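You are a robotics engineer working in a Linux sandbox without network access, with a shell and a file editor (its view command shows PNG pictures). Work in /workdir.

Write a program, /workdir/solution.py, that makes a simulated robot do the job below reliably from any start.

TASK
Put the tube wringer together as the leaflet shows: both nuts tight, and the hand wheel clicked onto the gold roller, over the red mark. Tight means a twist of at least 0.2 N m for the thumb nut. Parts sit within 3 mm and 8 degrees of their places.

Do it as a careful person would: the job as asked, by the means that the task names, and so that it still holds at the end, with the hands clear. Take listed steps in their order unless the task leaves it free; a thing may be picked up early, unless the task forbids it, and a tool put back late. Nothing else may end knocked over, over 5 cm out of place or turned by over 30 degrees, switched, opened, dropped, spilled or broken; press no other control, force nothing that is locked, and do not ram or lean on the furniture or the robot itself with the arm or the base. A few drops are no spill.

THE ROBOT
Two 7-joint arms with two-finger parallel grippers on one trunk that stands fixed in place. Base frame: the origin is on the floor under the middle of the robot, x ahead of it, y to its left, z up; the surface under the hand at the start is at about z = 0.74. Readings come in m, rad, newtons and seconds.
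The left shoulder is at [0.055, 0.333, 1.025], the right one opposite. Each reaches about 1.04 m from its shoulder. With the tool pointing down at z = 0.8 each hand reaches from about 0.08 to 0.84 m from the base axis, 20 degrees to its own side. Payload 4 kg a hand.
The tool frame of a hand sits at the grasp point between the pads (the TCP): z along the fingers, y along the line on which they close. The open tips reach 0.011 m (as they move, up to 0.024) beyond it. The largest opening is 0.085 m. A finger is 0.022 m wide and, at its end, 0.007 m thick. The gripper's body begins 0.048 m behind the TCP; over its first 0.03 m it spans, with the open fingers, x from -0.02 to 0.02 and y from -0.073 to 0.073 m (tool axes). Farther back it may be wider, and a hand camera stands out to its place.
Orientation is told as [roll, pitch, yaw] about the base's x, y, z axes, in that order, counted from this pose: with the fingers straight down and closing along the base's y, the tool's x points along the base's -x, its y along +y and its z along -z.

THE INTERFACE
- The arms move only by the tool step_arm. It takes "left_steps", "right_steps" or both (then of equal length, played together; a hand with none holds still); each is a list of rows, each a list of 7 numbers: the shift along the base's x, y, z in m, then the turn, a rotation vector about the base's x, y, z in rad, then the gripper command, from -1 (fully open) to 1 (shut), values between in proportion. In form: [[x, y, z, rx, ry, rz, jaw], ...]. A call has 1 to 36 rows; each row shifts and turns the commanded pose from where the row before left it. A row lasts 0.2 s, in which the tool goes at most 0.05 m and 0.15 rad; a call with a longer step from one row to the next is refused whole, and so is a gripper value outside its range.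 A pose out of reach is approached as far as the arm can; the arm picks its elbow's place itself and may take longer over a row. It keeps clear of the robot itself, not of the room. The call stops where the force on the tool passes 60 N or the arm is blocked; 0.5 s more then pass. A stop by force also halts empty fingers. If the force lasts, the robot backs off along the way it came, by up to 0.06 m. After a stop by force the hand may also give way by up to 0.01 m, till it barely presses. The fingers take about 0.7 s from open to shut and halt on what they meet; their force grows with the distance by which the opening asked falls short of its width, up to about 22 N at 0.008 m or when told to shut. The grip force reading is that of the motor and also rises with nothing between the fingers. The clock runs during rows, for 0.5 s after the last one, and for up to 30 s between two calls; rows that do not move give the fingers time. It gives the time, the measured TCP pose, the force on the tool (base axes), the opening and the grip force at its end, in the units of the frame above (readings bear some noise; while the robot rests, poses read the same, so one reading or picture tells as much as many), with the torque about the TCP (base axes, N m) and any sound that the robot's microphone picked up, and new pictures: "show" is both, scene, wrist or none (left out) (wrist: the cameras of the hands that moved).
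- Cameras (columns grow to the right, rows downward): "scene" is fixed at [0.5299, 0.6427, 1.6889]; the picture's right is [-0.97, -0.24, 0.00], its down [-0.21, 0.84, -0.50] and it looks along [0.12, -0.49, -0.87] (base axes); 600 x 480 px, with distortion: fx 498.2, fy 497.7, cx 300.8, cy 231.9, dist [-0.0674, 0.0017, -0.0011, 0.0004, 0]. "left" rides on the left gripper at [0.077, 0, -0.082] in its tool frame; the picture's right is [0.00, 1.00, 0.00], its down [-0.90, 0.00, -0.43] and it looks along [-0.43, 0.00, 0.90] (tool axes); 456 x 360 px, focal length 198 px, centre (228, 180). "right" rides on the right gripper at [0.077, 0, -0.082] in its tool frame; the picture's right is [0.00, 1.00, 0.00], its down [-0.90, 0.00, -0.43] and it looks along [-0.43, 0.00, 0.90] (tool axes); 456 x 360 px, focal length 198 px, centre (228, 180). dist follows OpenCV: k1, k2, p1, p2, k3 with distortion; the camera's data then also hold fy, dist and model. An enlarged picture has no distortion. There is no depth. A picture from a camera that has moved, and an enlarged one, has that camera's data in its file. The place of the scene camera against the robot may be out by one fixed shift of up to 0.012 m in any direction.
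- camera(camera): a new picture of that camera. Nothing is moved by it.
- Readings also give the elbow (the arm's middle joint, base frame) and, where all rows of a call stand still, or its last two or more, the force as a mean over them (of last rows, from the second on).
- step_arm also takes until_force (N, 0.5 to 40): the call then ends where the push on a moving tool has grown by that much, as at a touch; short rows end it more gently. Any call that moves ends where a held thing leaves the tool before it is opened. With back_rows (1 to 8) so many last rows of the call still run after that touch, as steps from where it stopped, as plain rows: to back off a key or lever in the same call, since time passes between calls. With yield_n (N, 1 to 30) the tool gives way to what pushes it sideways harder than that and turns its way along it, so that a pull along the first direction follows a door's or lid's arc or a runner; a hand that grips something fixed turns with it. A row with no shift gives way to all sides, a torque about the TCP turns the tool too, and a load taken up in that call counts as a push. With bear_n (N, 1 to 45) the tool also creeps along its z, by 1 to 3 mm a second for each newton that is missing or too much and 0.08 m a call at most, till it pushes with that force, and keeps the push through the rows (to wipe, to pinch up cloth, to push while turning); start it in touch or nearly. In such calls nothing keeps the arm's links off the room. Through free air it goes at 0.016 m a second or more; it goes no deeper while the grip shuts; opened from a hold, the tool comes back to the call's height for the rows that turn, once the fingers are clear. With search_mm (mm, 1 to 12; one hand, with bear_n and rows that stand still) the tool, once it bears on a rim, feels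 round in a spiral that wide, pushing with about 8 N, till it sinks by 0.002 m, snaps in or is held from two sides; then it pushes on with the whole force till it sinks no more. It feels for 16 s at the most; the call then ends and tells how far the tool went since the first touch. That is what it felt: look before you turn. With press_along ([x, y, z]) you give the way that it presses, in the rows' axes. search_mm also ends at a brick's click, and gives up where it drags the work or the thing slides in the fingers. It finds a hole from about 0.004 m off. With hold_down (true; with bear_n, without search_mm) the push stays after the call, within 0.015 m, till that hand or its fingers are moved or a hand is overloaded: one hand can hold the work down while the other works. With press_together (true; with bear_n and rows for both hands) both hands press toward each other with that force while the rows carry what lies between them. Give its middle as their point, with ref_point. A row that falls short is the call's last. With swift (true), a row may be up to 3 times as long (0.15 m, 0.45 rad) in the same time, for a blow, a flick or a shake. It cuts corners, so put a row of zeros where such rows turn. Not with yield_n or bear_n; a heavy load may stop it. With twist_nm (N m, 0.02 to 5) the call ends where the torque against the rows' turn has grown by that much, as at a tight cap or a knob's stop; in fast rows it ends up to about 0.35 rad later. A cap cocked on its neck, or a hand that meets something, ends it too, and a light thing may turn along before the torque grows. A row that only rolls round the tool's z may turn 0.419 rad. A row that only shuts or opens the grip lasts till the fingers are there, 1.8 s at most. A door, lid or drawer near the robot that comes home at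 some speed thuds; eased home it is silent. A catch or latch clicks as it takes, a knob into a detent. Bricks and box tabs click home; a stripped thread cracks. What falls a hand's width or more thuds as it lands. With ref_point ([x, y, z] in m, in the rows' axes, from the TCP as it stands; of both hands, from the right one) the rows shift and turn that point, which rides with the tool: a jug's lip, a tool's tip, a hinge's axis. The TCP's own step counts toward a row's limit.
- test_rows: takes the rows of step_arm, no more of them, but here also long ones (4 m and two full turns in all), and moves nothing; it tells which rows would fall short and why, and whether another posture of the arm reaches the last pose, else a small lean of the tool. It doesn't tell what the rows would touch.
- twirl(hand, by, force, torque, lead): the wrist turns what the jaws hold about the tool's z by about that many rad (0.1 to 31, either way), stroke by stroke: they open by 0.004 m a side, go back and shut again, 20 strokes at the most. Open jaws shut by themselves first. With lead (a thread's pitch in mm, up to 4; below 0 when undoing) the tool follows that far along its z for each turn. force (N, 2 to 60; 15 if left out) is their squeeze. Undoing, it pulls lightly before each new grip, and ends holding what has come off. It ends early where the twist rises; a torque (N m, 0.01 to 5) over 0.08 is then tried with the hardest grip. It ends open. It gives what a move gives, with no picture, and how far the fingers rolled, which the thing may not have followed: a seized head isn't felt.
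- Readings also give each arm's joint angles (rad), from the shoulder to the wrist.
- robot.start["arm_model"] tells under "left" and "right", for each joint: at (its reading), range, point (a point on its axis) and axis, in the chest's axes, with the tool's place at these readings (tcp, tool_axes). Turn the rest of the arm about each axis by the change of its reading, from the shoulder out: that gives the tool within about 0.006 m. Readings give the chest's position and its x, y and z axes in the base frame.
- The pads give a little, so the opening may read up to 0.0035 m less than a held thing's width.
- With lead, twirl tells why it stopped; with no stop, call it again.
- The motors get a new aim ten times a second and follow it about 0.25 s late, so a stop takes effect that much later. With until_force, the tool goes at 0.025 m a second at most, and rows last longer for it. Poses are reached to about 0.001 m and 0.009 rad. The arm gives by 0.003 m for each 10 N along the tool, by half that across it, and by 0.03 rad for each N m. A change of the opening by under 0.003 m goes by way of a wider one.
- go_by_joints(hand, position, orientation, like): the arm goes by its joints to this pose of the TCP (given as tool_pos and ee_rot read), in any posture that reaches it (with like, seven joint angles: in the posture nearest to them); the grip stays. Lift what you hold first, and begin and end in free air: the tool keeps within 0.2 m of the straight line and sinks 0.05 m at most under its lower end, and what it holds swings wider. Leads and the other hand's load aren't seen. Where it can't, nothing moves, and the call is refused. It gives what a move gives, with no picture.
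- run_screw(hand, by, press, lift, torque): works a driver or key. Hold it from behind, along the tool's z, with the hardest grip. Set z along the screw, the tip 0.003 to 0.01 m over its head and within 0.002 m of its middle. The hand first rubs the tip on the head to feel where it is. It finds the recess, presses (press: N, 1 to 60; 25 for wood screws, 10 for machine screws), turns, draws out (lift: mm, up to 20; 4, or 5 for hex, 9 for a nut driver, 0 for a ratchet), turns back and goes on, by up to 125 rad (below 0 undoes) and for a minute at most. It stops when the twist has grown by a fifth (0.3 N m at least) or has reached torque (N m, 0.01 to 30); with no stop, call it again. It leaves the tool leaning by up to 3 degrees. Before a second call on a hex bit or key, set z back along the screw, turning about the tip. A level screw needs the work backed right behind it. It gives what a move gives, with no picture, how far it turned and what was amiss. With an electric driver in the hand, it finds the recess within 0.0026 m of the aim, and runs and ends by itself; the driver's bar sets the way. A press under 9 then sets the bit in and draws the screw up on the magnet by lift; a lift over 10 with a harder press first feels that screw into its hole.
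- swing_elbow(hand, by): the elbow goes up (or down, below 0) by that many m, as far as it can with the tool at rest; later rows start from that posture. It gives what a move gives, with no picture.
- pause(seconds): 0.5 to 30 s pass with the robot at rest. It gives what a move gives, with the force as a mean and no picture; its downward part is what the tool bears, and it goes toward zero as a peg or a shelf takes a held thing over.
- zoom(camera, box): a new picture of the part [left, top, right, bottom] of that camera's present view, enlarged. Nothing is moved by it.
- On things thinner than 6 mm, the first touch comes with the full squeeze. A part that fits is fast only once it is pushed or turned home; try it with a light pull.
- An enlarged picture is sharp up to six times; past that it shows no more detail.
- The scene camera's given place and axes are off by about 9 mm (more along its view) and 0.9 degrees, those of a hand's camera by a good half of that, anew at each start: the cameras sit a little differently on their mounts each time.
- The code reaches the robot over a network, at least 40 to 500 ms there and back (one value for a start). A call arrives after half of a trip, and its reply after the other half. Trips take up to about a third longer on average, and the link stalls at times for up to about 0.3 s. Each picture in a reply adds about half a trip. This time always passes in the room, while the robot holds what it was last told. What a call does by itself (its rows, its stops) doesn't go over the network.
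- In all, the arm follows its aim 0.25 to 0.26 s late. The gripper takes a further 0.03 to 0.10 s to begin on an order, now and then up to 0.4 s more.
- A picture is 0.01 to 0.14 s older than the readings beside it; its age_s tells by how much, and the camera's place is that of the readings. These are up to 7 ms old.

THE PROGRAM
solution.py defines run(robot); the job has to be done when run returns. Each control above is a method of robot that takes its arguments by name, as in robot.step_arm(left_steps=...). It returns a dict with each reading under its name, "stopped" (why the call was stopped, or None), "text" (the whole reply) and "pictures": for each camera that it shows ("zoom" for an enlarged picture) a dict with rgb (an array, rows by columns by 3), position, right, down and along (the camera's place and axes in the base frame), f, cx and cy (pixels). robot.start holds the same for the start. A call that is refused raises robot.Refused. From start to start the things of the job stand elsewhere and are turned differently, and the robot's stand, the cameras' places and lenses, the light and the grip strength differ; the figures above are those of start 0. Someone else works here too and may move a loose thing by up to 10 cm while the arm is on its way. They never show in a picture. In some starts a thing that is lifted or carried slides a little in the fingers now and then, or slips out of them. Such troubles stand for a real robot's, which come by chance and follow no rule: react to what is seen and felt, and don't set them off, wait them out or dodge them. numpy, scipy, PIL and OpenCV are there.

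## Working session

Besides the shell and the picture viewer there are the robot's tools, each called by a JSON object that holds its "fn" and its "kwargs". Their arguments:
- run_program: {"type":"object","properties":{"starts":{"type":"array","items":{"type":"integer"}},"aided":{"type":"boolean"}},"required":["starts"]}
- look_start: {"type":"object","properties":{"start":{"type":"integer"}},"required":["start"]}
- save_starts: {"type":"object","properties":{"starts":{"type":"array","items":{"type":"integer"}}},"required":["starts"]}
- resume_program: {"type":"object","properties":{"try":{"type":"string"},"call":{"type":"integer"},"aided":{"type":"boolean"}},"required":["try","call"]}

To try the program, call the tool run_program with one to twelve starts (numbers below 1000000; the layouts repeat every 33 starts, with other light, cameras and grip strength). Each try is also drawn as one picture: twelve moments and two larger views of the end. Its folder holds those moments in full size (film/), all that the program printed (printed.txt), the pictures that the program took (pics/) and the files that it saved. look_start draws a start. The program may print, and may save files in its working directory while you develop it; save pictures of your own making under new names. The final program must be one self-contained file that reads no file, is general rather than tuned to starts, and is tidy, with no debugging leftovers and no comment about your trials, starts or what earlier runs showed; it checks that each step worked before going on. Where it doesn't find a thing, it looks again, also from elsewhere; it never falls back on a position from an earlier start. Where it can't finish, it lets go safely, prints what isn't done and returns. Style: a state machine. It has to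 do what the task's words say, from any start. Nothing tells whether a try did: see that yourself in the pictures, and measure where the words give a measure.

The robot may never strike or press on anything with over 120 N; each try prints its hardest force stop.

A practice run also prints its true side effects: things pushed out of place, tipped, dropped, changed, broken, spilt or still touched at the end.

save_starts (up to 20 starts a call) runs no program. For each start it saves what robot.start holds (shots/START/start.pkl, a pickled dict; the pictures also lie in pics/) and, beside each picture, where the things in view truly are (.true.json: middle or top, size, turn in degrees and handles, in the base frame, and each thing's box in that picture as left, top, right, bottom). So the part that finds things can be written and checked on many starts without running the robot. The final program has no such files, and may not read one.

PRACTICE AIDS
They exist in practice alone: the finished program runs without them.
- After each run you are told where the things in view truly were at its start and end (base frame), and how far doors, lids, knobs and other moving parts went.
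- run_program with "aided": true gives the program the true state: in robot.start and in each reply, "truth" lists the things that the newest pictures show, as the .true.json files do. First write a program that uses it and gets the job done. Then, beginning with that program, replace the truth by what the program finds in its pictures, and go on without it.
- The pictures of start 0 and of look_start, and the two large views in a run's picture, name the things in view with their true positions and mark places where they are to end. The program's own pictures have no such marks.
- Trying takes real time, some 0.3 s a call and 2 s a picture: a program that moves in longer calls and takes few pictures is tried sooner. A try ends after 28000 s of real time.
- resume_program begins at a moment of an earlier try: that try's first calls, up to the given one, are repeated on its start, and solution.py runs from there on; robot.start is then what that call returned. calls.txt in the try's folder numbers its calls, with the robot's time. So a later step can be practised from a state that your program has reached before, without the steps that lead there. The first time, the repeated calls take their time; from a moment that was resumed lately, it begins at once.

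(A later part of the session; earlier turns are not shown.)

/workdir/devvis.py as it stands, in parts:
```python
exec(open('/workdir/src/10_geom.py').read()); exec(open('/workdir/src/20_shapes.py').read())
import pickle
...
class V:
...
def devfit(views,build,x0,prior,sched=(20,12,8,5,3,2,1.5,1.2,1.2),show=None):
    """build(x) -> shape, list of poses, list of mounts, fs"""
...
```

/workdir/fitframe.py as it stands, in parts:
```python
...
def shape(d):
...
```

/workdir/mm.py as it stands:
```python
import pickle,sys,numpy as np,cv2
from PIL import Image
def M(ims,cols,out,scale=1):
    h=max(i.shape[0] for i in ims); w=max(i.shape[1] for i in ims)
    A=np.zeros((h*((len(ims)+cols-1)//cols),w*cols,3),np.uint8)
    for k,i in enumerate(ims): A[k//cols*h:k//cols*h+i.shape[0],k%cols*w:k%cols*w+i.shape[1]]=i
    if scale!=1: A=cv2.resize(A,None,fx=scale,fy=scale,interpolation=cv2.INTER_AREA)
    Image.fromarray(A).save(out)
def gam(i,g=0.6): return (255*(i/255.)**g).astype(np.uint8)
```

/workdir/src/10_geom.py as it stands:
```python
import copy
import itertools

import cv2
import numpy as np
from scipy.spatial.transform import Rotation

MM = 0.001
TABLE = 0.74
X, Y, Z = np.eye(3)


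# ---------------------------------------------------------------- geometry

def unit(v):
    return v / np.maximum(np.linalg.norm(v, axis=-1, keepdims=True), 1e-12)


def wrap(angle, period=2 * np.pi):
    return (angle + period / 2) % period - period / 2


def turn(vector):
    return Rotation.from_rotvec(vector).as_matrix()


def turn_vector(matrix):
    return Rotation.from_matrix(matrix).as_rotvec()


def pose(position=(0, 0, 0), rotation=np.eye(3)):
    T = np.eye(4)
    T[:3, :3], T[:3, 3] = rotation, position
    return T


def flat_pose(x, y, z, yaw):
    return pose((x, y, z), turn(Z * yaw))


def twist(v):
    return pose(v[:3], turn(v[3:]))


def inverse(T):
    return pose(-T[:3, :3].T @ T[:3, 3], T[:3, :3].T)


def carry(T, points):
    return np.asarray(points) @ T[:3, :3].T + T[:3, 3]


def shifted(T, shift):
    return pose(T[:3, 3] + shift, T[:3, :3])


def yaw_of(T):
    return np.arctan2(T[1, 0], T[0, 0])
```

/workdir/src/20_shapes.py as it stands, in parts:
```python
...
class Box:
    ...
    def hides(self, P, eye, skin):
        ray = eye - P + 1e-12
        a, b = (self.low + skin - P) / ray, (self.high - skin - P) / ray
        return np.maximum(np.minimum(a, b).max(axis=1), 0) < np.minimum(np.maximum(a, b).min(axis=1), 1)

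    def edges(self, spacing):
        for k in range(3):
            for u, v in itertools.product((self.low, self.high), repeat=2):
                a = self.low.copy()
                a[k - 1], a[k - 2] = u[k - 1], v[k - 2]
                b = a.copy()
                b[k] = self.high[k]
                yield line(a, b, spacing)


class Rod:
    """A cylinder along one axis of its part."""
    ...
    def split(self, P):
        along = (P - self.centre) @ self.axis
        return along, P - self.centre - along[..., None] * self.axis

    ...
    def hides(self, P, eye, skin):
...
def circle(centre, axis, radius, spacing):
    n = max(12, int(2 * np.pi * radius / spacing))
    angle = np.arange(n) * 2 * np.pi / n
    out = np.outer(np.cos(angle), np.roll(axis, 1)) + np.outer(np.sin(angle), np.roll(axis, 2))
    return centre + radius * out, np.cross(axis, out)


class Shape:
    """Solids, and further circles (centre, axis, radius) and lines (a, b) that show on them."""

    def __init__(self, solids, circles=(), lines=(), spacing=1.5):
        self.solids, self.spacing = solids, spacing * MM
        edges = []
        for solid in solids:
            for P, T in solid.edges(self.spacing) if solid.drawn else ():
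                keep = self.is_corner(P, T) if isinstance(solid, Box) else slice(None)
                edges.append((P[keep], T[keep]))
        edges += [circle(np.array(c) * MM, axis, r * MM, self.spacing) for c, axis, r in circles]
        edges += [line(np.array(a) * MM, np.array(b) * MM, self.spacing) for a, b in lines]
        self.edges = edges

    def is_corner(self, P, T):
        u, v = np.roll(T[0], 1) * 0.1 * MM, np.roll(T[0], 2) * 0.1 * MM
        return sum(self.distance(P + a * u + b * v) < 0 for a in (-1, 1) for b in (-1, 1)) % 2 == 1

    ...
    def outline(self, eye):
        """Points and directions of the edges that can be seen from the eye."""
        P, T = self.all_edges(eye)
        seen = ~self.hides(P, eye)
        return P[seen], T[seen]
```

View /workdir/tmp/a.png

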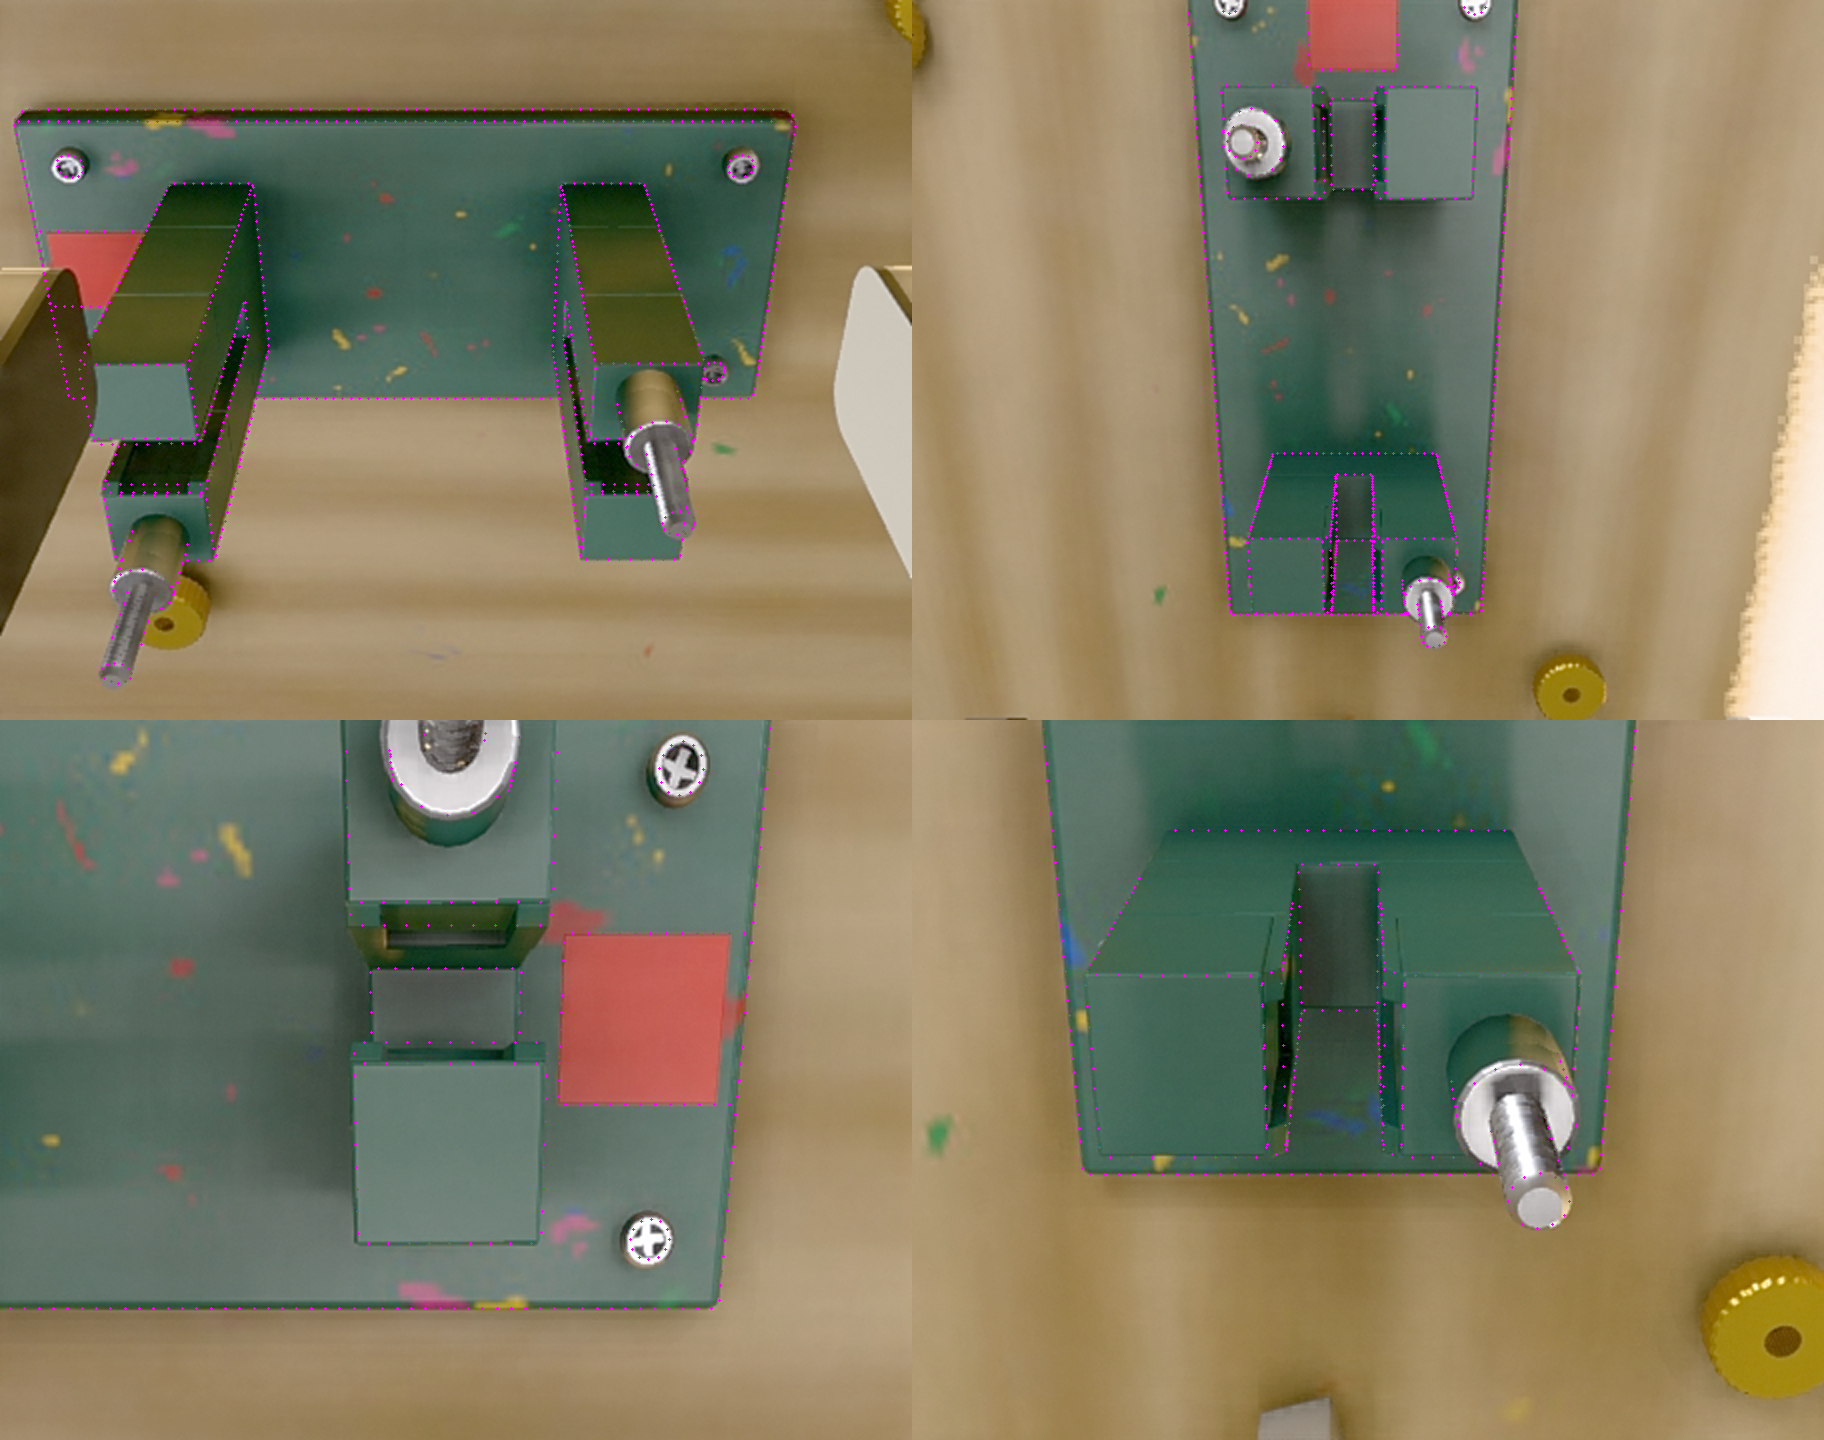

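```bash
cd /workdir; cat > fitparts.py <<'E'
from devvis import *
L=pickle.load(open('runs/003_start0/log.pkl','rb'))
P=[V(l['pic']) for l in L if l['tag']=='part']
Fu=[V(l['pic']) for l in L if l['tag']=='full'][9:]
Fr=[V(l['pic']) for l in L if l['tag']=='frame']
m=pickle.load(open('tmp/frame0.pkl','rb'))[4:10]
from PIL import Image
outs=[]
def go(views,D,shape,p,mount,sd=0.001,msd=1e-6,psd=0.002,sched=(12,8,5,3,2,1.5,1.2),show=[0]):
    names=list(D)
    def build(x,fast=False):
        return shape(type('d',(),dict(zip(names,x[10:]*1000)))),[flat_pose(*x[:4])]*len(views),[x[4:10]]*len(views),0
    x0=np.r_[p,mount,np.array(list(D.values()))*MM]
    pr=np.r_[psd,psd,1e-6,.05,[msd]*3,[msd*2]*3,np.full(len(D),1e-6)]
    x,_=devfit(views,build,x0,pr,sched[:-2])
    pr[10:]=sd
    x,s=devfit(views,build,x,pr,sched[-4:],show=show)
    outs.append(np.array(Image.open('tmp/a.png'))[:,:912*len(show)])
    print(x[:10],np.degrees(x[3]),{n:round(v*1000,2) for n,v in zip(names,x[10:].tolist())}); return x
go(P[:1],dict(a=7,h=26),lambda g:Shape([Box((-g.a,g.a),(-g.a,g.a),(0,30))],lines=[((s*g.a,-g.a,g.h),(s*g.a,g.a,g.h)) for s in(-1,1)]+[((-g.a,s*g.a,g.h),(g.a,s*g.a,g.h)) for s in(-1,1)]),[0.723,0.283,0.74,np.radians(16)],m)
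go(P[1:2],dict(r=12.5,hr=3.3),lambda g:Shape([Rod(Z,(0,14),g.r)],[((0,0,14),Z,g.hr)]),[0.638,0.254,0.74,0],m)
go([P[2],Fu[2],Fu[1]],dict(t=8,a=17,b=6,hx=51,hy=19,hr=3.7),lambda g:Shape([Box((-64,64),(-27,27),(0,g.t)),Box((-g.a,g.a),(-g.b,g.b),(g.t,25))],[((s*g.hx,s*g.hy,g.t),Z,g.hr) for s in(-1,1)]),[0.659,0.436,0.74,np.radians(-76)],m,sd=0.003)
x=go([P[3],P[7],Fu[3],Fu[4],Fu[7],Fu[6]],dict(b=39,r=12.8,ar=5,c0=65,c1=68,cr=8,e0=-61,e1=83),lambda g:Shape([Rod(X,(-g.b,g.b),g.r),Rod(X,(g.e0,g.e1),g.ar),Rod(X,(g.c0,g.c1),g.cr)]),[0.626+0.0021,-0.156+0.0108,0.761,np.radians(-101)],np.zeros(6),msd=0.005,psd=0.0003,sched=(40,30,20,12,8,5,3,2,1.5,1.2),show=[1])
go([P[5],P[6],P[8]],dict(r=20.5,a=-11,b=4,r2=19.3,c=9.5),lambda g:Shape([Rod(X,(g.a,g.b),g.r),Rod(X,(g.b,g.c),g.r2,rims=(1,))]),[0.764,-0.172,0.769,np.radians(-101)],x[4:10],psd=0.001,show=[0,1])
M([o[:,k:k+912] for o in outs for k in range(0,o.shape[1],912)],3,'tmp/a.png',0.6)
E
time python3 fitparts.py | grep -v rms
```

```text
[ 0.7237  0.2823  0.74    0.2624 -0.0016  0.0058 -0.0014 -0.      0.0056 -0.    ] 15.036948923815524 {'a': 6.94, 'h': 25.14}
[ 0.6382  0.2537  0.74   -0.     -0.0016  0.0058 -0.0014 -0.      0.0056 -0.    ] -5.223229364167368e-07 {'r': 12.05, 'hr': 3.27}
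[ 0.6601  0.4352  0.74   -1.3304 -0.0016  0.0058 -0.0014 -0.      0.0056 -0.    ] -76.22874513041656 {'t': 9.32, 'a': 17.47, 'b': 6.42, 'hx': 51.08, 'hy': 19.11, 'hr': 3.74}
[ 0.6282 -0.1446  0.761  -1.7702 -0.0007  0.0035  0.0011  0.0046  0.002   0.0003] -101.42287194308655 {'b': 38.38, 'r': 12.68, 'ar': 4.94, 'c0': 64.43, 'c1': 67.92, 'cr': 7.87, 'e0': -59.97, 'e1': 81.95}
[ 0.7634 -0.1724  0.769  -1.7662 -0.0007  0.0035  0.0011  0.0046  0.002   0.0003] -101.19380142234836 {'r': 20.53, 'a': -11.66, 'b': 4.29, 'r2': 17.75, 'c': 10.02}
real	0m14.652s
user	0m15.584s
sys	0m0.619s
```

View /workdir/tmp/a.png

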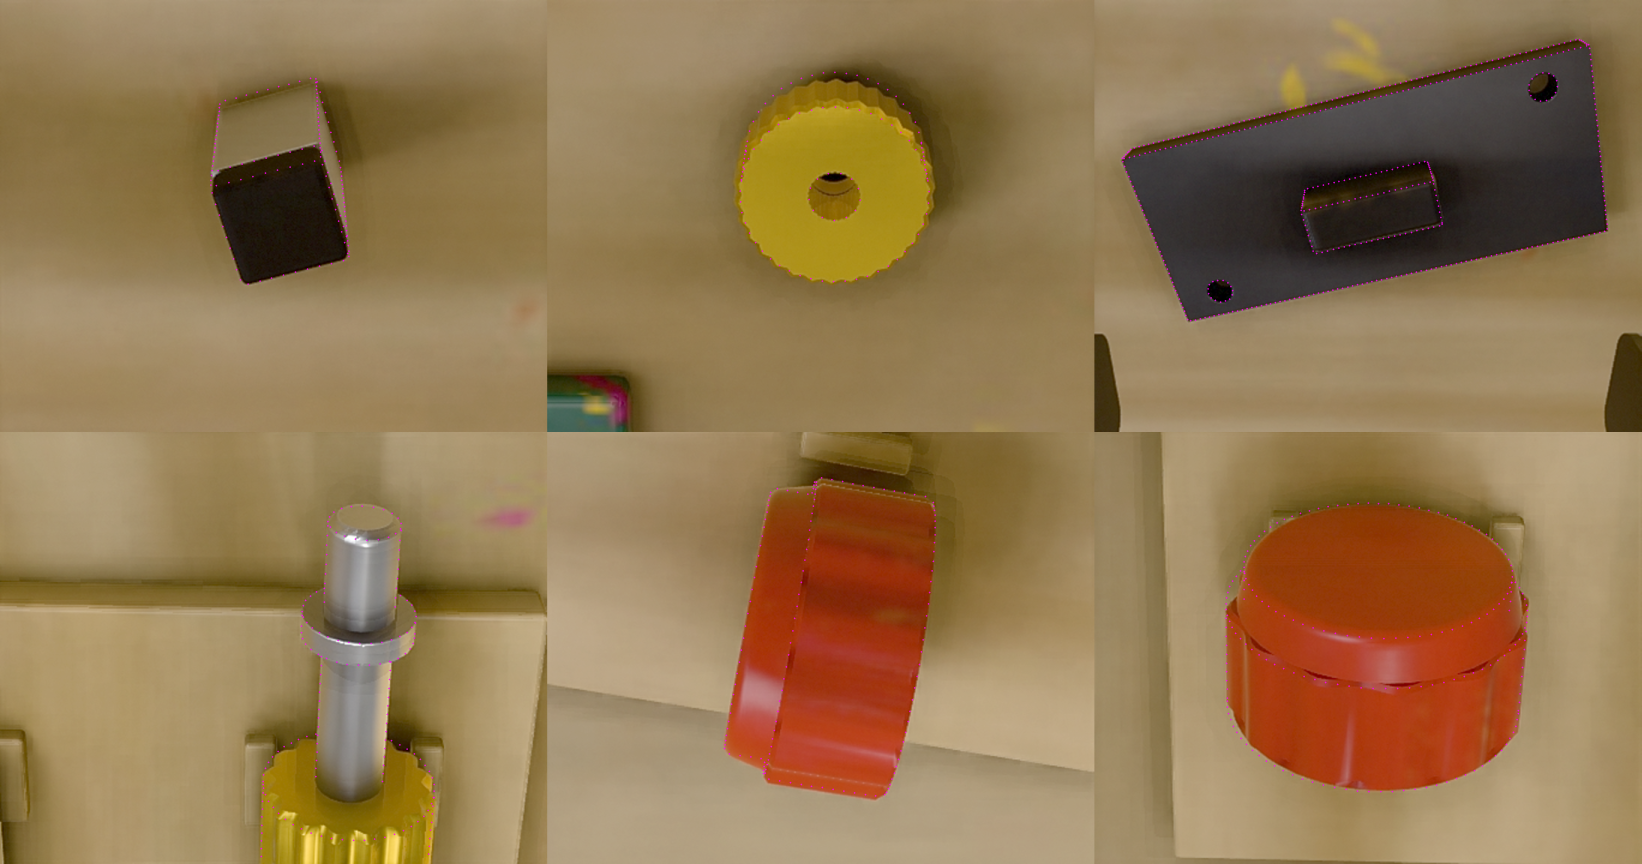

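```bash
cd /workdir; python3 - <<'E'
from devvis import *
for run in ('003_start0','004_start0','005_start16'):
  L=pickle.load(open(f'runs/{run}/log.pkl','rb'))
  for h in('left','right'):
    LL=[l for l in L if l['hand']==h]
    if len(LL)<3: continue
    Rc=np.array([l['R'].T@V(l['pic']).T[:3,:3] for l in LL]); Rm=Rotation.from_matrix(Rc).mean().as_matrix()
    rr=np.array([turn_vector(V(l['pic']).T[:3,:3]@Rm.T@l['R'].T) for l in LL])
    res=np.array([l['pic']['position']-l['pos']-V(l['pic']).T[:3,:3]@Rm.T@[0.0768,0,-0.081] for l in LL])
    print(run,h,Rm[:,2],Rm[:,0],'rot sd',rr.std(0)*1000,'pos mean',res.mean(0)*1000,'sd',res.std(0)*1000)
    if run[2]=='4':
        A=np.vstack([np.hstack([V(l['pic']).T[:3,:3]@Rm.T,np.eye(3)]) for l in LL]); y=np.concatenate([l['pic']['position']-l['pos'] for l in LL]); print(np.linalg.lstsq(A,y)[0]*1000)
E
grep -n "" runs/004_start0/calls.txt | head -5
```

```text
003_start0 left [-0.4307 -0.001   0.9025] [-0.0011  1.      0.0005] rot sd [1.0398 0.8324 0.679 ] pos mean [ 0.5851 -0.4496 -0.0566] sd [0.0983 0.1564 0.1993]
003_start0 right [-0.4303 -0.0011  0.9027] [-0.0013  1.      0.0006] rot sd [0.8357 0.3713 0.4235] pos mean [-0.4086  0.4533  0.7746] sd [0.1314 0.1765 0.1192]
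004_start0 left [-0.43   -0.0011  0.9028] [-0.0013  1.      0.0006] rot sd [0.7722 0.7159 0.7033] pos mean [ 0.7574 -0.4286  0.0162] sd [0.1872 0.1726 0.1592]
[ 76.8997   0.0828 -79.5665   0.7921  -0.4036   1.4498]
005_start16 left [-0.4296  0.0011  0.903 ] [ 0.0002  1.     -0.0011] rot sd [0.5548 0.2811 0.549 ] pos mean [0.2395 0.5374 0.0196] sd [0.0877 0.1121 0.2282]
1:1 2.4 s step_arm
2:2 2.4 s camera
3:3 3.2 s step_arm
4:4 3.3 s camera
5:5 4.9 s pause
```

```bash
cd /workdir; cat > src/30_vision.py <<'E'


# ---------------------------------------------------------------- seeing

class Camera:
    """Corrections to the given place of a camera: a shift in the room and a twist on its mount."""

    def __init__(self):
        self.shift = np.zeros(3)
        self.mount = np.zeros(6)


class View:
    """One picture, and the known things (shape, pose) that may hide a part in it."""

    def __init__(self, picture, camera, screens=()):
        self.rgb = np.ascontiguousarray(picture["rgb"])
        self.f, self.centre = picture["f"], np.array([picture["cx"], picture["cy"]]) - 0.5
        if picture.get("dist") is not None:
            K = np.array([[self.f, 0, self.centre[0]], [0, picture["fy"], self.centre[1]], [0, 0, 1]])
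            self.rgb = cv2.undistort(self.rgb, K, np.array(picture["dist"], float))
        axes = np.array([picture["right"], picture["down"], picture["along"]]).T
        self.given = pose(picture["position"], Rotation.from_matrix(axes).as_matrix())
        self.camera, self.screens = camera, list(screens)
        self.size = np.array(self.rgb.shape[1::-1])
        self.tones = cv2.GaussianBlur(255 * ((self.rgb.astype(np.float32) + 4) / 259) ** 0.6, (0, 0), 0.9)

    @property
    def pose(self):
        return shifted(self.given, self.camera.shift) @ twist(self.camera.mount)

    @property
    def eye(self):
        return self.pose[:3, 3]

    def project(self, P):
        q = carry(inverse(self.pose), P)
        return self.centre + self.f * q[..., :2] / np.maximum(q[..., 2:], 1e-4)

    def shows(self, P):
        uv = self.project(P)
        seen = ((uv > 3) & (uv < self.size - 4)).all(axis=1)
        for shape, T in self.screens:
            back = inverse(T)
            seen[seen] = ~shape.hides(carry(back, P[seen]), carry(back, self.eye), skin=-0.4 * MM)
        return seen

    def pixel_size(self, point):
        return max(carry(inverse(self.pose), point)[2], 0.02) / self.f


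def sample(image, uv):
    uv = uv.astype(np.float32)
    return cv2.remap(image, uv[..., 0], uv[..., 1], cv2.INTER_LINEAR, borderMode=cv2.BORDER_REPLICATE)


def edges_across(view, uv, normal, reach):
    """For each point, the offsets and strengths of the three likeliest edges along its normal."""
    steps = np.arange(-reach - 2, reach + 3)
    track = uv[:, None] + steps[None, :, None] * normal[:, None]
    aside = (normal[:, ::-1] * [-2, 2])[:, None]
    profile = sum(sample(view.tones, track + k * aside) for k in (-1, 0, 1)) / 3
    slope = np.linalg.norm(profile[:, 2:] - profile[:, :-2], axis=2) / 2
    before, here, after = slope[:, :-2], slope[:, 1:-1], slope[:, 2:]
    peak = (here >= before) & (here > after)
    offset = steps[2:-2] + peak * 0.5 * (before - after) / np.minimum(before - 2 * here + after, -1e-6)
    strength = peak * here ** 2 / (here ** 2 + 16)
    best = np.argsort(-strength * np.exp(-0.5 * (offset / reach) ** 2), axis=1)[:, :3]
    return np.take_along_axis(offset, best, 1), np.take_along_axis(strength, best, 1)


def match_outline(view, shape, T, blur):
    """Edges near the shape's outline, in units of the blur, and how the outline moves with pose and mount."""
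    P, D = shape.outline(carry(inverse(T), view.eye))
    seen = view.shows(carry(T, P))
    P, D = P[seen], D[seen]
    uv = view.project(carry(T, P))
    run = view.project(carry(T, P + D * MM)) - uv
    size = view.pixel_size(T[:3, 3])
    long = np.linalg.norm(run, axis=1) > 0.25 * MM / size
    if long.sum() < 8:
        return None
    P, uv, normal = P[long], uv[long], unit(run[long])[:, ::-1] * [-1, 1]
    width = max(blur / size, 1.1)
    offset, strength = edges_across(view, uv, normal, int(2 * width + 3))
    to_camera = inverse(view.pose) @ T
    q = carry(to_camera, P)
    g = np.column_stack([normal * view.f, -((uv - view.centre) * normal).sum(1)]) / q[:, 2:]
    a = g @ to_camera[:3, :3]
    return offset / width, strength, np.hstack([a, np.cross(P, a), -g, -np.cross(q, g)]) / width


def refine(views, shape, T, spread, blur=2 * MM, calibrate=False):
    """Fits the shape's outline to the edges in the views.

    spread: how far the pose may be off, as three shifts and three turns in the shape's own axes.
    Returns the pose and the share of the outline that lies on edges.
    """
    camera, start, support = views[0].camera, T, 0.0
    stiffness = 1 / np.maximum(np.r_[spread, np.repeat([6 * MM, 0.012], 3) * calibrate], 1e-7) ** 2
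    finest = 0.25 * MM
    blurs = np.geomspace(blur, finest, 2 + int(2.5 * np.log(blur / finest)))
    for width in [blur, *blurs, finest]:
        matches = [m for m in (match_outline(view, shape, T, width) for view in views) if m]
        if not matches:
            return start, 0.0
        offset, strength, J = (np.vstack(column) for column in zip(*matches))
        moved = inverse(start) @ T
        drift = np.r_[moved[:3, 3], turn_vector(moved[:3, :3]), camera.mount * calibrate]
        step = np.zeros(12)
        for _ in range(5):
            weight = strength * np.exp(-0.5 * (offset - (J @ step)[:, None]) ** 2)
            support = weight.max(axis=1).mean()
            weight /= 4 * (weight.sum(axis=1, keepdims=True) + 0.2)
            step = np.linalg.solve((J.T * weight.sum(1)) @ J + np.diag(stiffness),
                                   J.T @ (weight * offset).sum(1) - stiffness * drift)
        T = T @ twist(step[:6])
        if calibrate:
            camera.mount = camera.mount + step[6:]
    return T, support


class Plan:
    """A view laid out on a level plane, as maps of edge directions and of one colour."""

    def __init__(self, view, tint, height, centre, half, cell):
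        self.view, self.height, self.cell = view, height, cell
        self.half = int(half / cell)
        self.origin = np.asarray(centre[:2]) - self.half * cell
        n = 2 * self.half + 1
        grid = np.dstack([*np.meshgrid(*(self.origin[:, None] + cell * np.arange(n))), np.full((n, n), height)])
        uv = view.project(grid)
        rough = grid[::4, ::4]
        shown = view.shows(rough.reshape(-1, 3)).reshape(rough.shape[:2]).astype(np.float32)
        self.shown = cv2.resize(shown, None, fx=4, fy=4, interpolation=cv2.INTER_NEAREST)[:n, :n]
        smooth = max(0.3, 0.4 * cell / view.pixel_size(np.r_[centre[:2], height]))
        tones = sample(cv2.GaussianBlur(view.tones, (0, 0), smooth), uv)
        gx, gy = (cv2.Sobel(tones, cv2.CV_32F, *d) / 8 for d in ((1, 0), (0, 1)))
        xx, yy, xy = (gx * gx).sum(2), (gy * gy).sum(2), (gx * gy).sum(2)
        self.edges = np.dstack([yy - xx, -2 * xy]) * (self.shown / (xx + yy + 40))[..., None]
        self.colour = sample(tint(*cv2.split(cv2.GaussianBlur(view.rgb.astype(np.float32), (0, 0), 0.7))), uv)

    def stencils(self, shape, T, half):
        """What the shape at this pose leaves in the maps: edge directions, and inside against surroundings."""
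        eye, n = self.view.eye, 2 * half + 1

        def cells(P):
            P = carry(T, P)
            P = eye + (P - eye) * ((self.height - eye[2]) / (P[:, 2] - eye[2]))[:, None]
            return (P[:, :2] - T[:2, 3]) / self.cell + half

        P, D = shape.outline(carry(inverse(T), eye))
        at = cells(P)
        run = cells(P + D * self.cell) - at
        weight, angle = np.linalg.norm(run, axis=1), 2 * np.arctan2(run[:, 1], run[:, 0])
        col, row = np.clip(np.round(at).astype(int), 0, n - 1).T
        edges, inside = np.zeros((n, n, 2), np.float32), np.zeros((n, n), np.uint8)
        np.add.at(edges, (row, col), np.c_[np.cos(angle), np.sin(angle)] * (weight / weight.sum())[:, None])
        cv2.fillConvexPoly(inside, cv2.convexHull(np.round(cells(shape.coloured)).astype(np.int32)), 1)
        around = cv2.dilate(inside, np.ones((9, 9), np.uint8)) - cv2.dilate(inside, np.ones((3, 3), np.uint8))
        return edges, (inside / inside.sum() - around / max(around.sum(), 1)).astype(np.float32)


def search(view, shape, tint, rests, centre, radius, count=3):
    """The likeliest poses of a shape near a point, best first, as (score, pose).

    rests: the poses to try, all at one height; only their place on the table is changed.
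    """
    height, cell = rests[0][2, 3] + (rests[0][:3, :3] @ shape.coloured.mean(0))[2], shape.cell
    half = int(1.4 * shape.reach / cell) + 6
    tiles = int(np.ceil(radius / (70 * cell)))
    step = int(radius / tiles / cell) + 1
    plan = Plan(view, tint, height, centre, (tiles * step + half + 1) * cell, cell)
    found = []
    for i, j in itertools.product(range(1 - tiles, tiles, 2), repeat=2):
        middle = plan.half + np.array([i, j]) * step
        window = tuple(slice(m - step - half, m + step + half + 1) for m in middle[::-1])
        shown = plan.shown[window][half:-half, half:-half]
        if not shown.any():
            continue
        scores = []
        for rest in rests:
            edges, inside = plan.stencils(shape, shifted(rest, np.r_[plan.origin + middle * cell, 0]), half)
            scores.append(cv2.matchTemplate(plan.edges[window], edges, cv2.TM_CCORR)
                          + 0.4 * np.tanh(cv2.matchTemplate(plan.colour[window], inside, cv2.TM_CCORR)))
        which, score = np.argmax(scores, axis=0), np.max(scores, axis=0) * shown
        for row, col in np.argwhere((score == cv2.dilate(score, np.ones((9, 9)))) & (score > 0.2)):
            place = plan.origin + (middle - step + [col, row]) * cell
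            found.append((float(score[row, col]), shifted(rests[which[row, col]], np.r_[place, 0])))
    return distinct(found, 0.6 * shape.reach)[:count]


def distinct(found, gap):
    kept = []
    for score, T in sorted(found, key=lambda entry: -entry[0]):
        if all(np.linalg.norm(T[:3, 3] - other[:3, 3]) > gap for _, other in kept):
            kept.append((score, T))
    return kept
E
python3 - <<'E'
import re
s=open('/workdir/src/20_shapes.py').read()
s=s.replace('''    """Solids, and further circles (centre, axis, radius) and lines (a, b) that show on them."""

    def __init__(self, solids, circles=(), lines=(), spacing=1.5):
        self.solids, self.spacing = solids, spacing * MM
''','''    """Solids, the first of them in the part's own colour, and further edges that show on them.

    circles are (centre, axis, radius), lines are (a, b); cell is the grain of a search for the shape.
    """

    def __init__(self, solids, circles=(), lines=(), cell=2.0):
        self.solids, self.cell, self.spacing = solids, cell * MM, 0.8 * cell * MM
''').replace('''        self.edges = edges
''','''        self.edges = edges
        self.coloured = solids[0].corners()
        self.corners = np.vstack([solid.corners() for solid in solids])
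        self.reach = np.linalg.norm(self.corners, axis=1).max()
''').replace('''    def edges(self, spacing):
        for k in range(3):''','''    def corners(self):
        return np.array(list(itertools.product(*zip(self.low, self.high))))

    def edges(self, spacing):
        for k in range(3):''').replace('''    def edges(self, spacing):
        for end in self.rims:''','''    def corners(self):
        return np.vstack([circle(self.centre + self.axis * end, self.axis, self.radius, 1)[0] for end in self.span])

    def edges(self, spacing):
        for end in self.rims:''')
open('/workdir/src/20_shapes.py','w').write(s)
E
cat > src/25_models.py <<'E'


# ---------------------------------------------------------------- the wringer and the gripper
# The frame's axes: x along the rollers toward the red mark, z up from the table.

SIDES = (-1, 1)
POST_X, STUD_Y = 51, 19


def rectangle(x, y, z):
    ring = [(x[0], y[0], z), (x[1], y[0], z), (x[1], y[1], z), (x[0], y[1], z)]
    return list(zip(ring, ring[1:] + ring[:1]))


def frame_shape():
    solids, circles = [Box((-99.6, 99.6), (-44.7, 44.7), (0, 8))], []
    for s in SIDES:
        post, stud = (40.1 * s, 61.9 * s), (POST_X * s, STUD_Y * s, 0)
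        solids.append(Box(post, (-26.85, 26.85), (8, 30.4)))
        for t in SIDES:
            solids += [Box(post, (7.7 * t, 26.85 * t), (30.4, 82)), Box(post, (5.6 * t, 7.7 * t), (30.4, 80))]
            circles.append(((86 * s, 33 * t, 10.8), Z, 3.3))
        solids += [Rod(Z, (82, 96.5), 6.05, stud, rims=(1,)), Rod(Z, (96.5, 115), 2.85, stud, rims=(1,))]
    return Shape(solids, circles, rectangle((70, 98), (-12.2, 12.2), 8.2), cell=3.5)


def roller_shape(long_end):
    collar = [Rod(X, (64.5, 68), 7.9)] if long_end > 70 else []
    return Shape([Rod(X, (-38.6, 38.6), 12.7), Rod(X, (-60.3, long_end), 4.95), *collar])


FRAME = frame_shape()
GOLD = roller_shape(82.3)
SILVER = roller_shape(60.3)
BLOCK = Shape([Box((-6.9, 6.9), (-6.9, 6.9), (10.5, 15)), Box((-6.9, 6.9), (-6.9, 6.9), (-15, 10.5))],
              lines=rectangle((-7, 7), (-7, 7), 10.5), cell=1.0)
BRIDGE = Shape([Box((-64, 64), (-27, 27), (0, 9)), Box((-17.7, 17.7), (-6.6, 6.6), (9, 25))],
               circles=[((POST_X * s, STUD_Y * s, 9), Z, 3.7) for s in SIDES])
NUT = Shape([Rod(Z, (-3, 7), 12.3), Rod(Z, (-7, -3), 7, rims=())], circles=[((0, 0, 7), Z, 3.25)], cell=1.0)
WHEEL = Shape([Rod(X, (-11, 5), 20.5), Rod(X, (5, 10.7), 18, rims=(1,))], circles=[((-11, 0, 0), X, 5.5)], cell=1.5)


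def greenness(r, g, b):
    return 12 * np.clip((g - r) / (g + r + 20), -0.03, 0.1)


def redness(r, g, b):
    return 4 * (r - g) / (r + g + 20)


def yellowness(r, g, b):
    return 1.5 * np.log(np.maximum(np.minimum(r, g) - b, 0) + 15)


def greyness(r, g, b):
    return -np.log(np.maximum(r - b, 0) + 15)


def blackness(r, g, b):
    return 0.5 * (greyness(r, g, b) - np.log(r + 15))


def tip_depth(width):
    """How far the finger tips reach beyond the TCP at this opening."""
    return np.sqrt(0.0572 ** 2 - (width / 2 - 0.005) ** 2) - 0.0323


def gripper_shape(width):
    gap, tip = width / 2 / MM, tip_depth(width) / MM
    solids = [Box((-20, 20), (-58 - 0.36 * gap, 58 + 0.36 * gap), (-78, -48), drawn=False)]
    for s in SIDES:
        solids += [Box((-11, 11), (s * gap, s * (gap + 7.5)), (tip - 20, tip), drawn=False),
                   Box((-11, 11), (s * gap, s * (gap + 14)), (tip - 38, tip - 20), drawn=False),
                   Box((-19.5, 19.5), (s * gap * 0.7, s * (gap + 27)), (-48, tip - 38), drawn=False)]
    return Shape(solids)
E
cat > t1.py <<'E'
import glob,pickle,time
for f in sorted(glob.glob('/workdir/src/[123]*.py')): exec(open(f).read())
from mm import *
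np.set_printoptions(precision=4,suppress=True,linewidth=200)
L=pickle.load(open('runs/004_start0/log.pkl','rb'))
cam=Camera(); cam.mount=pickle.load(open('tmp/frame0.pkl','rb'))[4:10]; cam.shift=np.array([-.0007,.0004,0])
ims=[]
for l in [l for l in L if l['tag']=='fingers']+[L[0]]:
    v=View(l['pic'],cam); g=gripper_shape(l['last']['left_width']); T=pose(l['pos'],l['R'])
    for s in g.solids: s.drawn=True
    g=Shape(g.solids,cell=0.7)
    P,_=g.outline(carry(inverse(T),v.eye)); im=cv2.resize(gam(v.rgb,0.45),None,fx=2,fy=2)
    for p in v.project(carry(T,P)): cv2.circle(im,(int(p[0]*2+1),int(p[1]*2+1)),1,(255,0,255),-1)
    ims.append(im[340:])
M(ims,2,'tmp/a.png',0.8)
E
python3 t1.py
```

```text
(no output)
```

View /workdir/tmp/a.png

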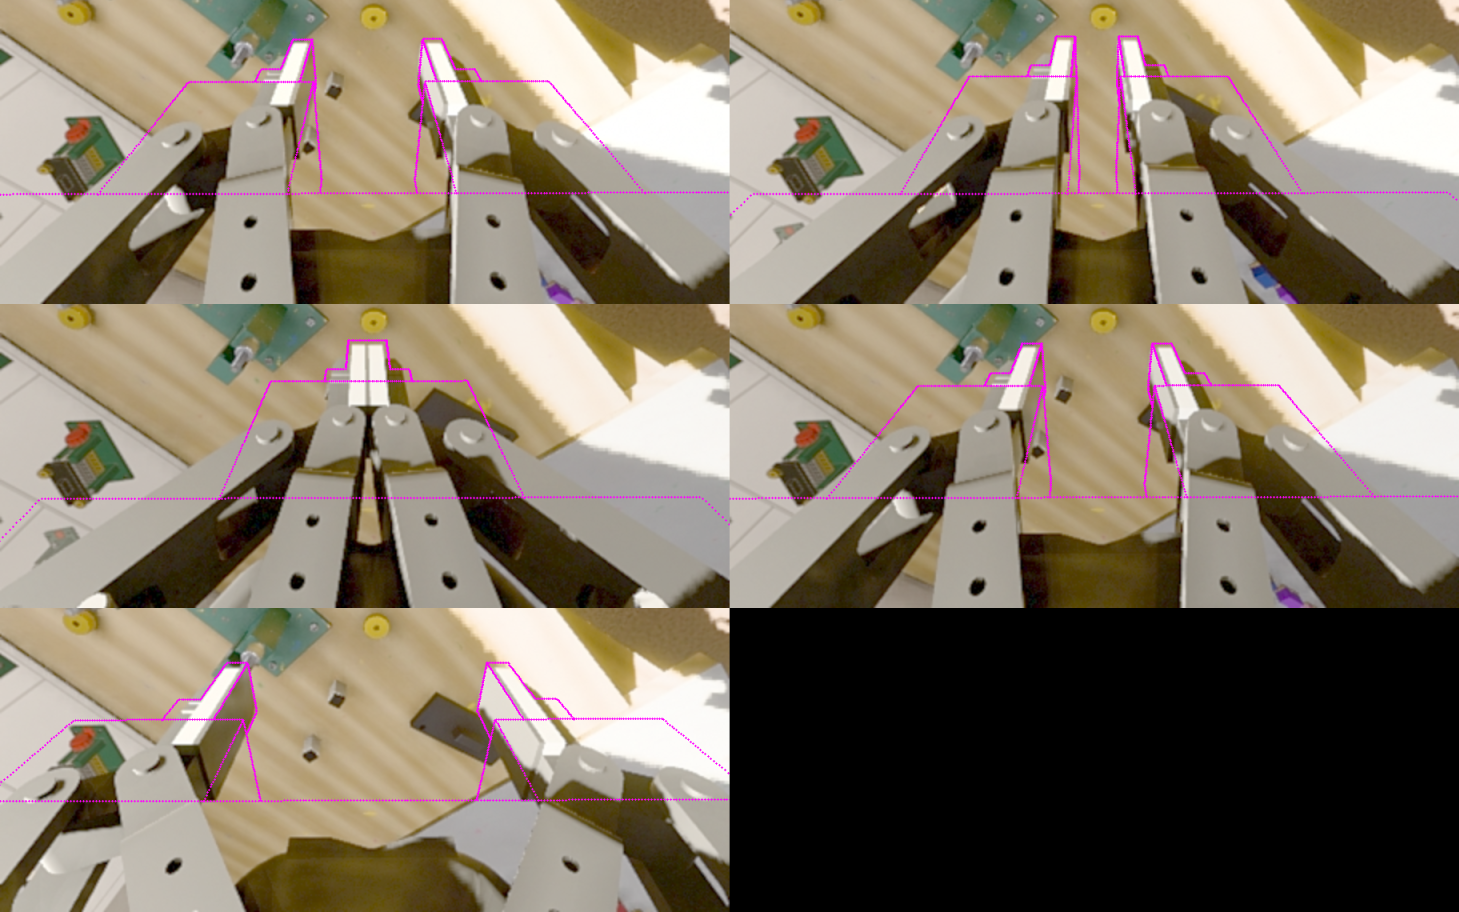

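```bash
cd /workdir; python3 - <<'E'
s=open('src/25_models.py').read()
a=s.index('        solids += [Box((-11, 11), (s * gap')
b=s.index('    return Shape(solids)\n',a)
s=s[:a]+'''        solids += [Box((-11, 11), (s * gap, s * (gap + 7.2)), (tip - 38, tip), drawn=False),
                   Box((-19.5, 19.5), (s * gap * 0.8, s * (gap + 30)), (-48, min(tip - 40, -17)), drawn=False)]
'''+s[b:]
open('src/25_models.py','w').write(s)
E
cat > base.py <<'E'
import glob,pickle,time,json,sys
for f in sorted(glob.glob('/workdir/src/[1-8]*.py')): exec(compile(open(f).read(),f,'exec'))
from mm import *
np.set_printoptions(precision=4,suppress=True,linewidth=200)
def draw(v,items,scale=1,g=0.6):
    im=cv2.resize(gam(v.rgb,g),None,fx=scale,fy=scale,interpolation=cv2.INTER_CUBIC)
    for sh,T,*c in items:
        P,_=sh.outline(carry(inverse(T),v.eye)); P=carry(T,P); P=P[v.shows(P)]
        for p in v.project(P): cv2.circle(im,(int((p[0]+.5)*scale),int((p[1]+.5)*scale)),int(scale>=2),c[0] if c else (255,0,255),-1)
    return im
def truth(s):
    T={}
    for c in ('scene','left','right'):
        for t in json.load(open(f'/workdir/shots/{s}/pics/000_{c}.true.json'))['things']: T[(t['name'],tuple(t['centre']))]=t
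    return list(T.values())
E
cat > t2.py <<'E'
from base import *
rests=[flat_pose(0,0,TABLE,a) for a in np.arange(0,np.pi,np.pi/30)]
out={}
for s in range(20):
    st=pickle.load(open(f'shots/{s}/start.pkl','rb')); t=time.time(); txt=[];al=[]
    for c in('scene','left','right'):
        scr=[] if c=='scene' else [(gripper_shape(0.085),pose(st[c+'_tool_pos'],np.diag([-1,1,-1])))]
        v=View(st['pictures'][c],Camera(),scr)
        r=search(v,FRAME,greenness,rests,(0.55,0),0.7,2)
        txt.append(' '.join(f'{sc:.2f}({T[0,3]:.2f},{T[1,3]:.2f},{np.degrees(yaw_of(T)):.0f})' for sc,T in r)); al+=r
    T=max(al,key=lambda e:e[0])[1]; out[s]=T
    print(s,' | '.join(txt),f'{time.time()-t:.0f}s')
    if yaw_of(T)>0: T=T@flat_pose(0,0,0,np.pi)
    for t in truth(s):
        if 'leaflet' in t['name'] or (s==1 and 'rest' in t['name']): print('    ',t,carry(inverse(T),t['centre']),np.degrees(yaw_of(T)))
pickle.dump(out,open('tmp/frames.pkl','wb'))
E
python3 t2.py
```

```text
0 0.64(0.71,0.12,90) 0.34(0.97,-0.08,84) | 0.37(0.53,-0.03,96) 0.32(0.67,0.19,174) | 0.32(0.76,-0.43,90) 0.31(0.54,-0.23,90) 14s
1 0.92(0.52,-0.04,90) 0.60(0.52,-0.15,84) | 0.69(0.51,-0.02,90) 0.42(0.78,0.02,78) | 0.76(0.51,-0.03,90) 0.34(0.49,-0.60,0) 17s
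     {'name': 'roller rest', 'centre': [0.584, -0.274, 0.746], 'size': [0.12, 0.2, 0.012], 'yaw': -112.0, 'tilt': 0, 'foot_top_z': [0.74, 0.751], 'box': [172, 151, 241, 229]} [0.232 0.062 0.006] -90.00000000000003
2 0.74(0.62,0.03,90) 0.46(0.64,-0.07,108) | 0.63(0.61,0.02,90) 0.35(0.88,0.03,84) | 0.70(0.62,0.03,90) 0.39(0.67,0.10,6) 17s
3 0.83(0.52,-0.00,90) 0.55(0.76,0.04,84) | 0.77(0.52,-0.02,90) 0.38(0.51,0.08,96) | 0.72(0.52,-0.03,90) 0.35(0.76,-0.01,78) 17s
     {'name': 'tube wringer leaflet', 'centre': [0.805, 0.094, 0.873], 'size': [0.42, 0.193, 0.265], 'yaw': -96.0, 'tilt': 0, 'foot_top_z': [0.74, 1.005], 'box': [236, 229, 422, 360]} [-0.0975  0.283   0.133 ] -90.00000000000003
4 0.88(0.56,0.01,90) 0.55(1.14,0.46,48) | 0.78(0.57,0.03,90) 0.47(0.57,-0.05,132) | 0.84(0.57,0.02,90) 0.35(0.57,0.12,84) 17s
5 0.66(0.67,0.14,90) 0.38(0.88,-0.02,84) | 0.63(0.67,0.12,90) 0.27(0.67,0.24,96) | 0.67(0.66,0.12,90) 0.38(0.71,0.19,12) 16s
6 0.87(0.56,0.02,90) 0.50(1.14,0.42,36) | 0.77(0.56,0.02,90) 0.33(0.55,0.12,96) | 0.76(0.57,0.02,90) 0.36(0.83,-0.07,96) 15s
7 0.73(0.62,-0.06,90) 0.53(1.21,0.41,42) | 0.64(0.61,-0.03,90) 0.37(0.64,-0.12,132) | 0.70(0.62,-0.02,90) 0.36(0.66,0.08,48) 17s
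8 0.82(0.47,-0.54,42) 0.58(1.25,0.53,54) | 0.33(0.67,-0.02,138) 0.26(0.78,0.25,42) | 0.69(0.48,-0.54,42) 0.42(0.55,-0.48,36) 12s
9 0.64(0.69,0.02,90) 0.42(0.97,0.02,102) | 0.64(0.67,0.02,90) 0.36(0.68,-0.08,90) | 0.58(0.66,0.03,96) 0.33(0.74,-0.56,138) 15s
10 0.49(0.58,-0.09,90) 0.37(0.09,-0.35,66) | 0.31(0.74,0.63,126) 0.28(0.56,-0.07,90) | 0.44(0.57,-0.07,90) 0.31(0.60,0.03,60) 17s
11 0.68(0.61,0.12,90) 0.44(1.18,0.23,60) | 0.63(0.61,0.14,90) 0.34(0.62,0.05,90) | 0.31(0.52,-0.48,96) 0.30(0.67,-0.39,84) 13s
12 0.78(0.61,-0.06,90) 0.51(0.62,0.05,84) | 0.64(0.62,-0.03,90) 0.37(0.62,-0.12,84) | 0.64(0.61,-0.03,90) 0.36(0.60,-0.61,0) 15s
13 0.71(0.43,0.06,90) 0.53(0.70,-0.04,78) | 0.68(0.42,0.08,90) 0.44(0.70,0.01,84) | 0.65(0.41,0.08,90) 0.55(0.68,-0.03,78) 16s
     {'name': 'tube wringer leaflet', 'centre': [0.749, 0.077, 0.873], 'size': [0.42, 0.193, 0.265], 'yaw': -98.0, 'tilt': 0, 'foot_top_z': [0.74, 1.005], 'box': [191, 193, 396, 360]} [-0.014   0.3215  0.133 ] -90.00000000000003
14 0.78(0.68,0.06,90) 0.46(0.07,-0.59,96) | 0.66(0.66,0.02,90) 0.29(0.77,0.70,66) | 0.45(0.66,0.01,90) 0.36(0.65,-0.56,0) 16s
15 0.70(0.64,-0.05,90) 0.47(1.24,0.48,66) | 0.67(0.66,-0.02,90) 0.32(0.66,0.07,96) | 0.67(0.67,-0.03,90) 0.32(0.65,-0.61,0) 14s
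16 0.66(0.68,0.00,90) 0.49(1.16,0.51,54) | 0.28(0.67,0.03,84) 0.28(0.92,0.13,96) | 0.46(0.67,0.02,96) 0.37(0.65,-0.56,0) 12s
17 0.90(0.60,0.00,90) 0.54(0.60,0.11,90) | 0.61(0.62,0.04,90) 0.49(0.64,-0.05,126) | 0.72(0.61,0.02,90) 0.41(0.63,0.10,24) 12s
18 0.83(0.65,-0.08,90) 0.54(0.65,-0.17,90) | 0.58(0.67,-0.07,90) 0.35(0.65,0.01,102) | 0.61(0.67,-0.06,90) 0.36(0.65,-0.64,0) 12s
19 0.69(0.65,-0.06,90) 0.49(1.20,0.35,42) | 0.50(0.66,-0.02,90) 0.31(0.62,0.09,120) | 0.71(0.66,-0.03,90) 0.35(0.70,0.05,18) 11s
```

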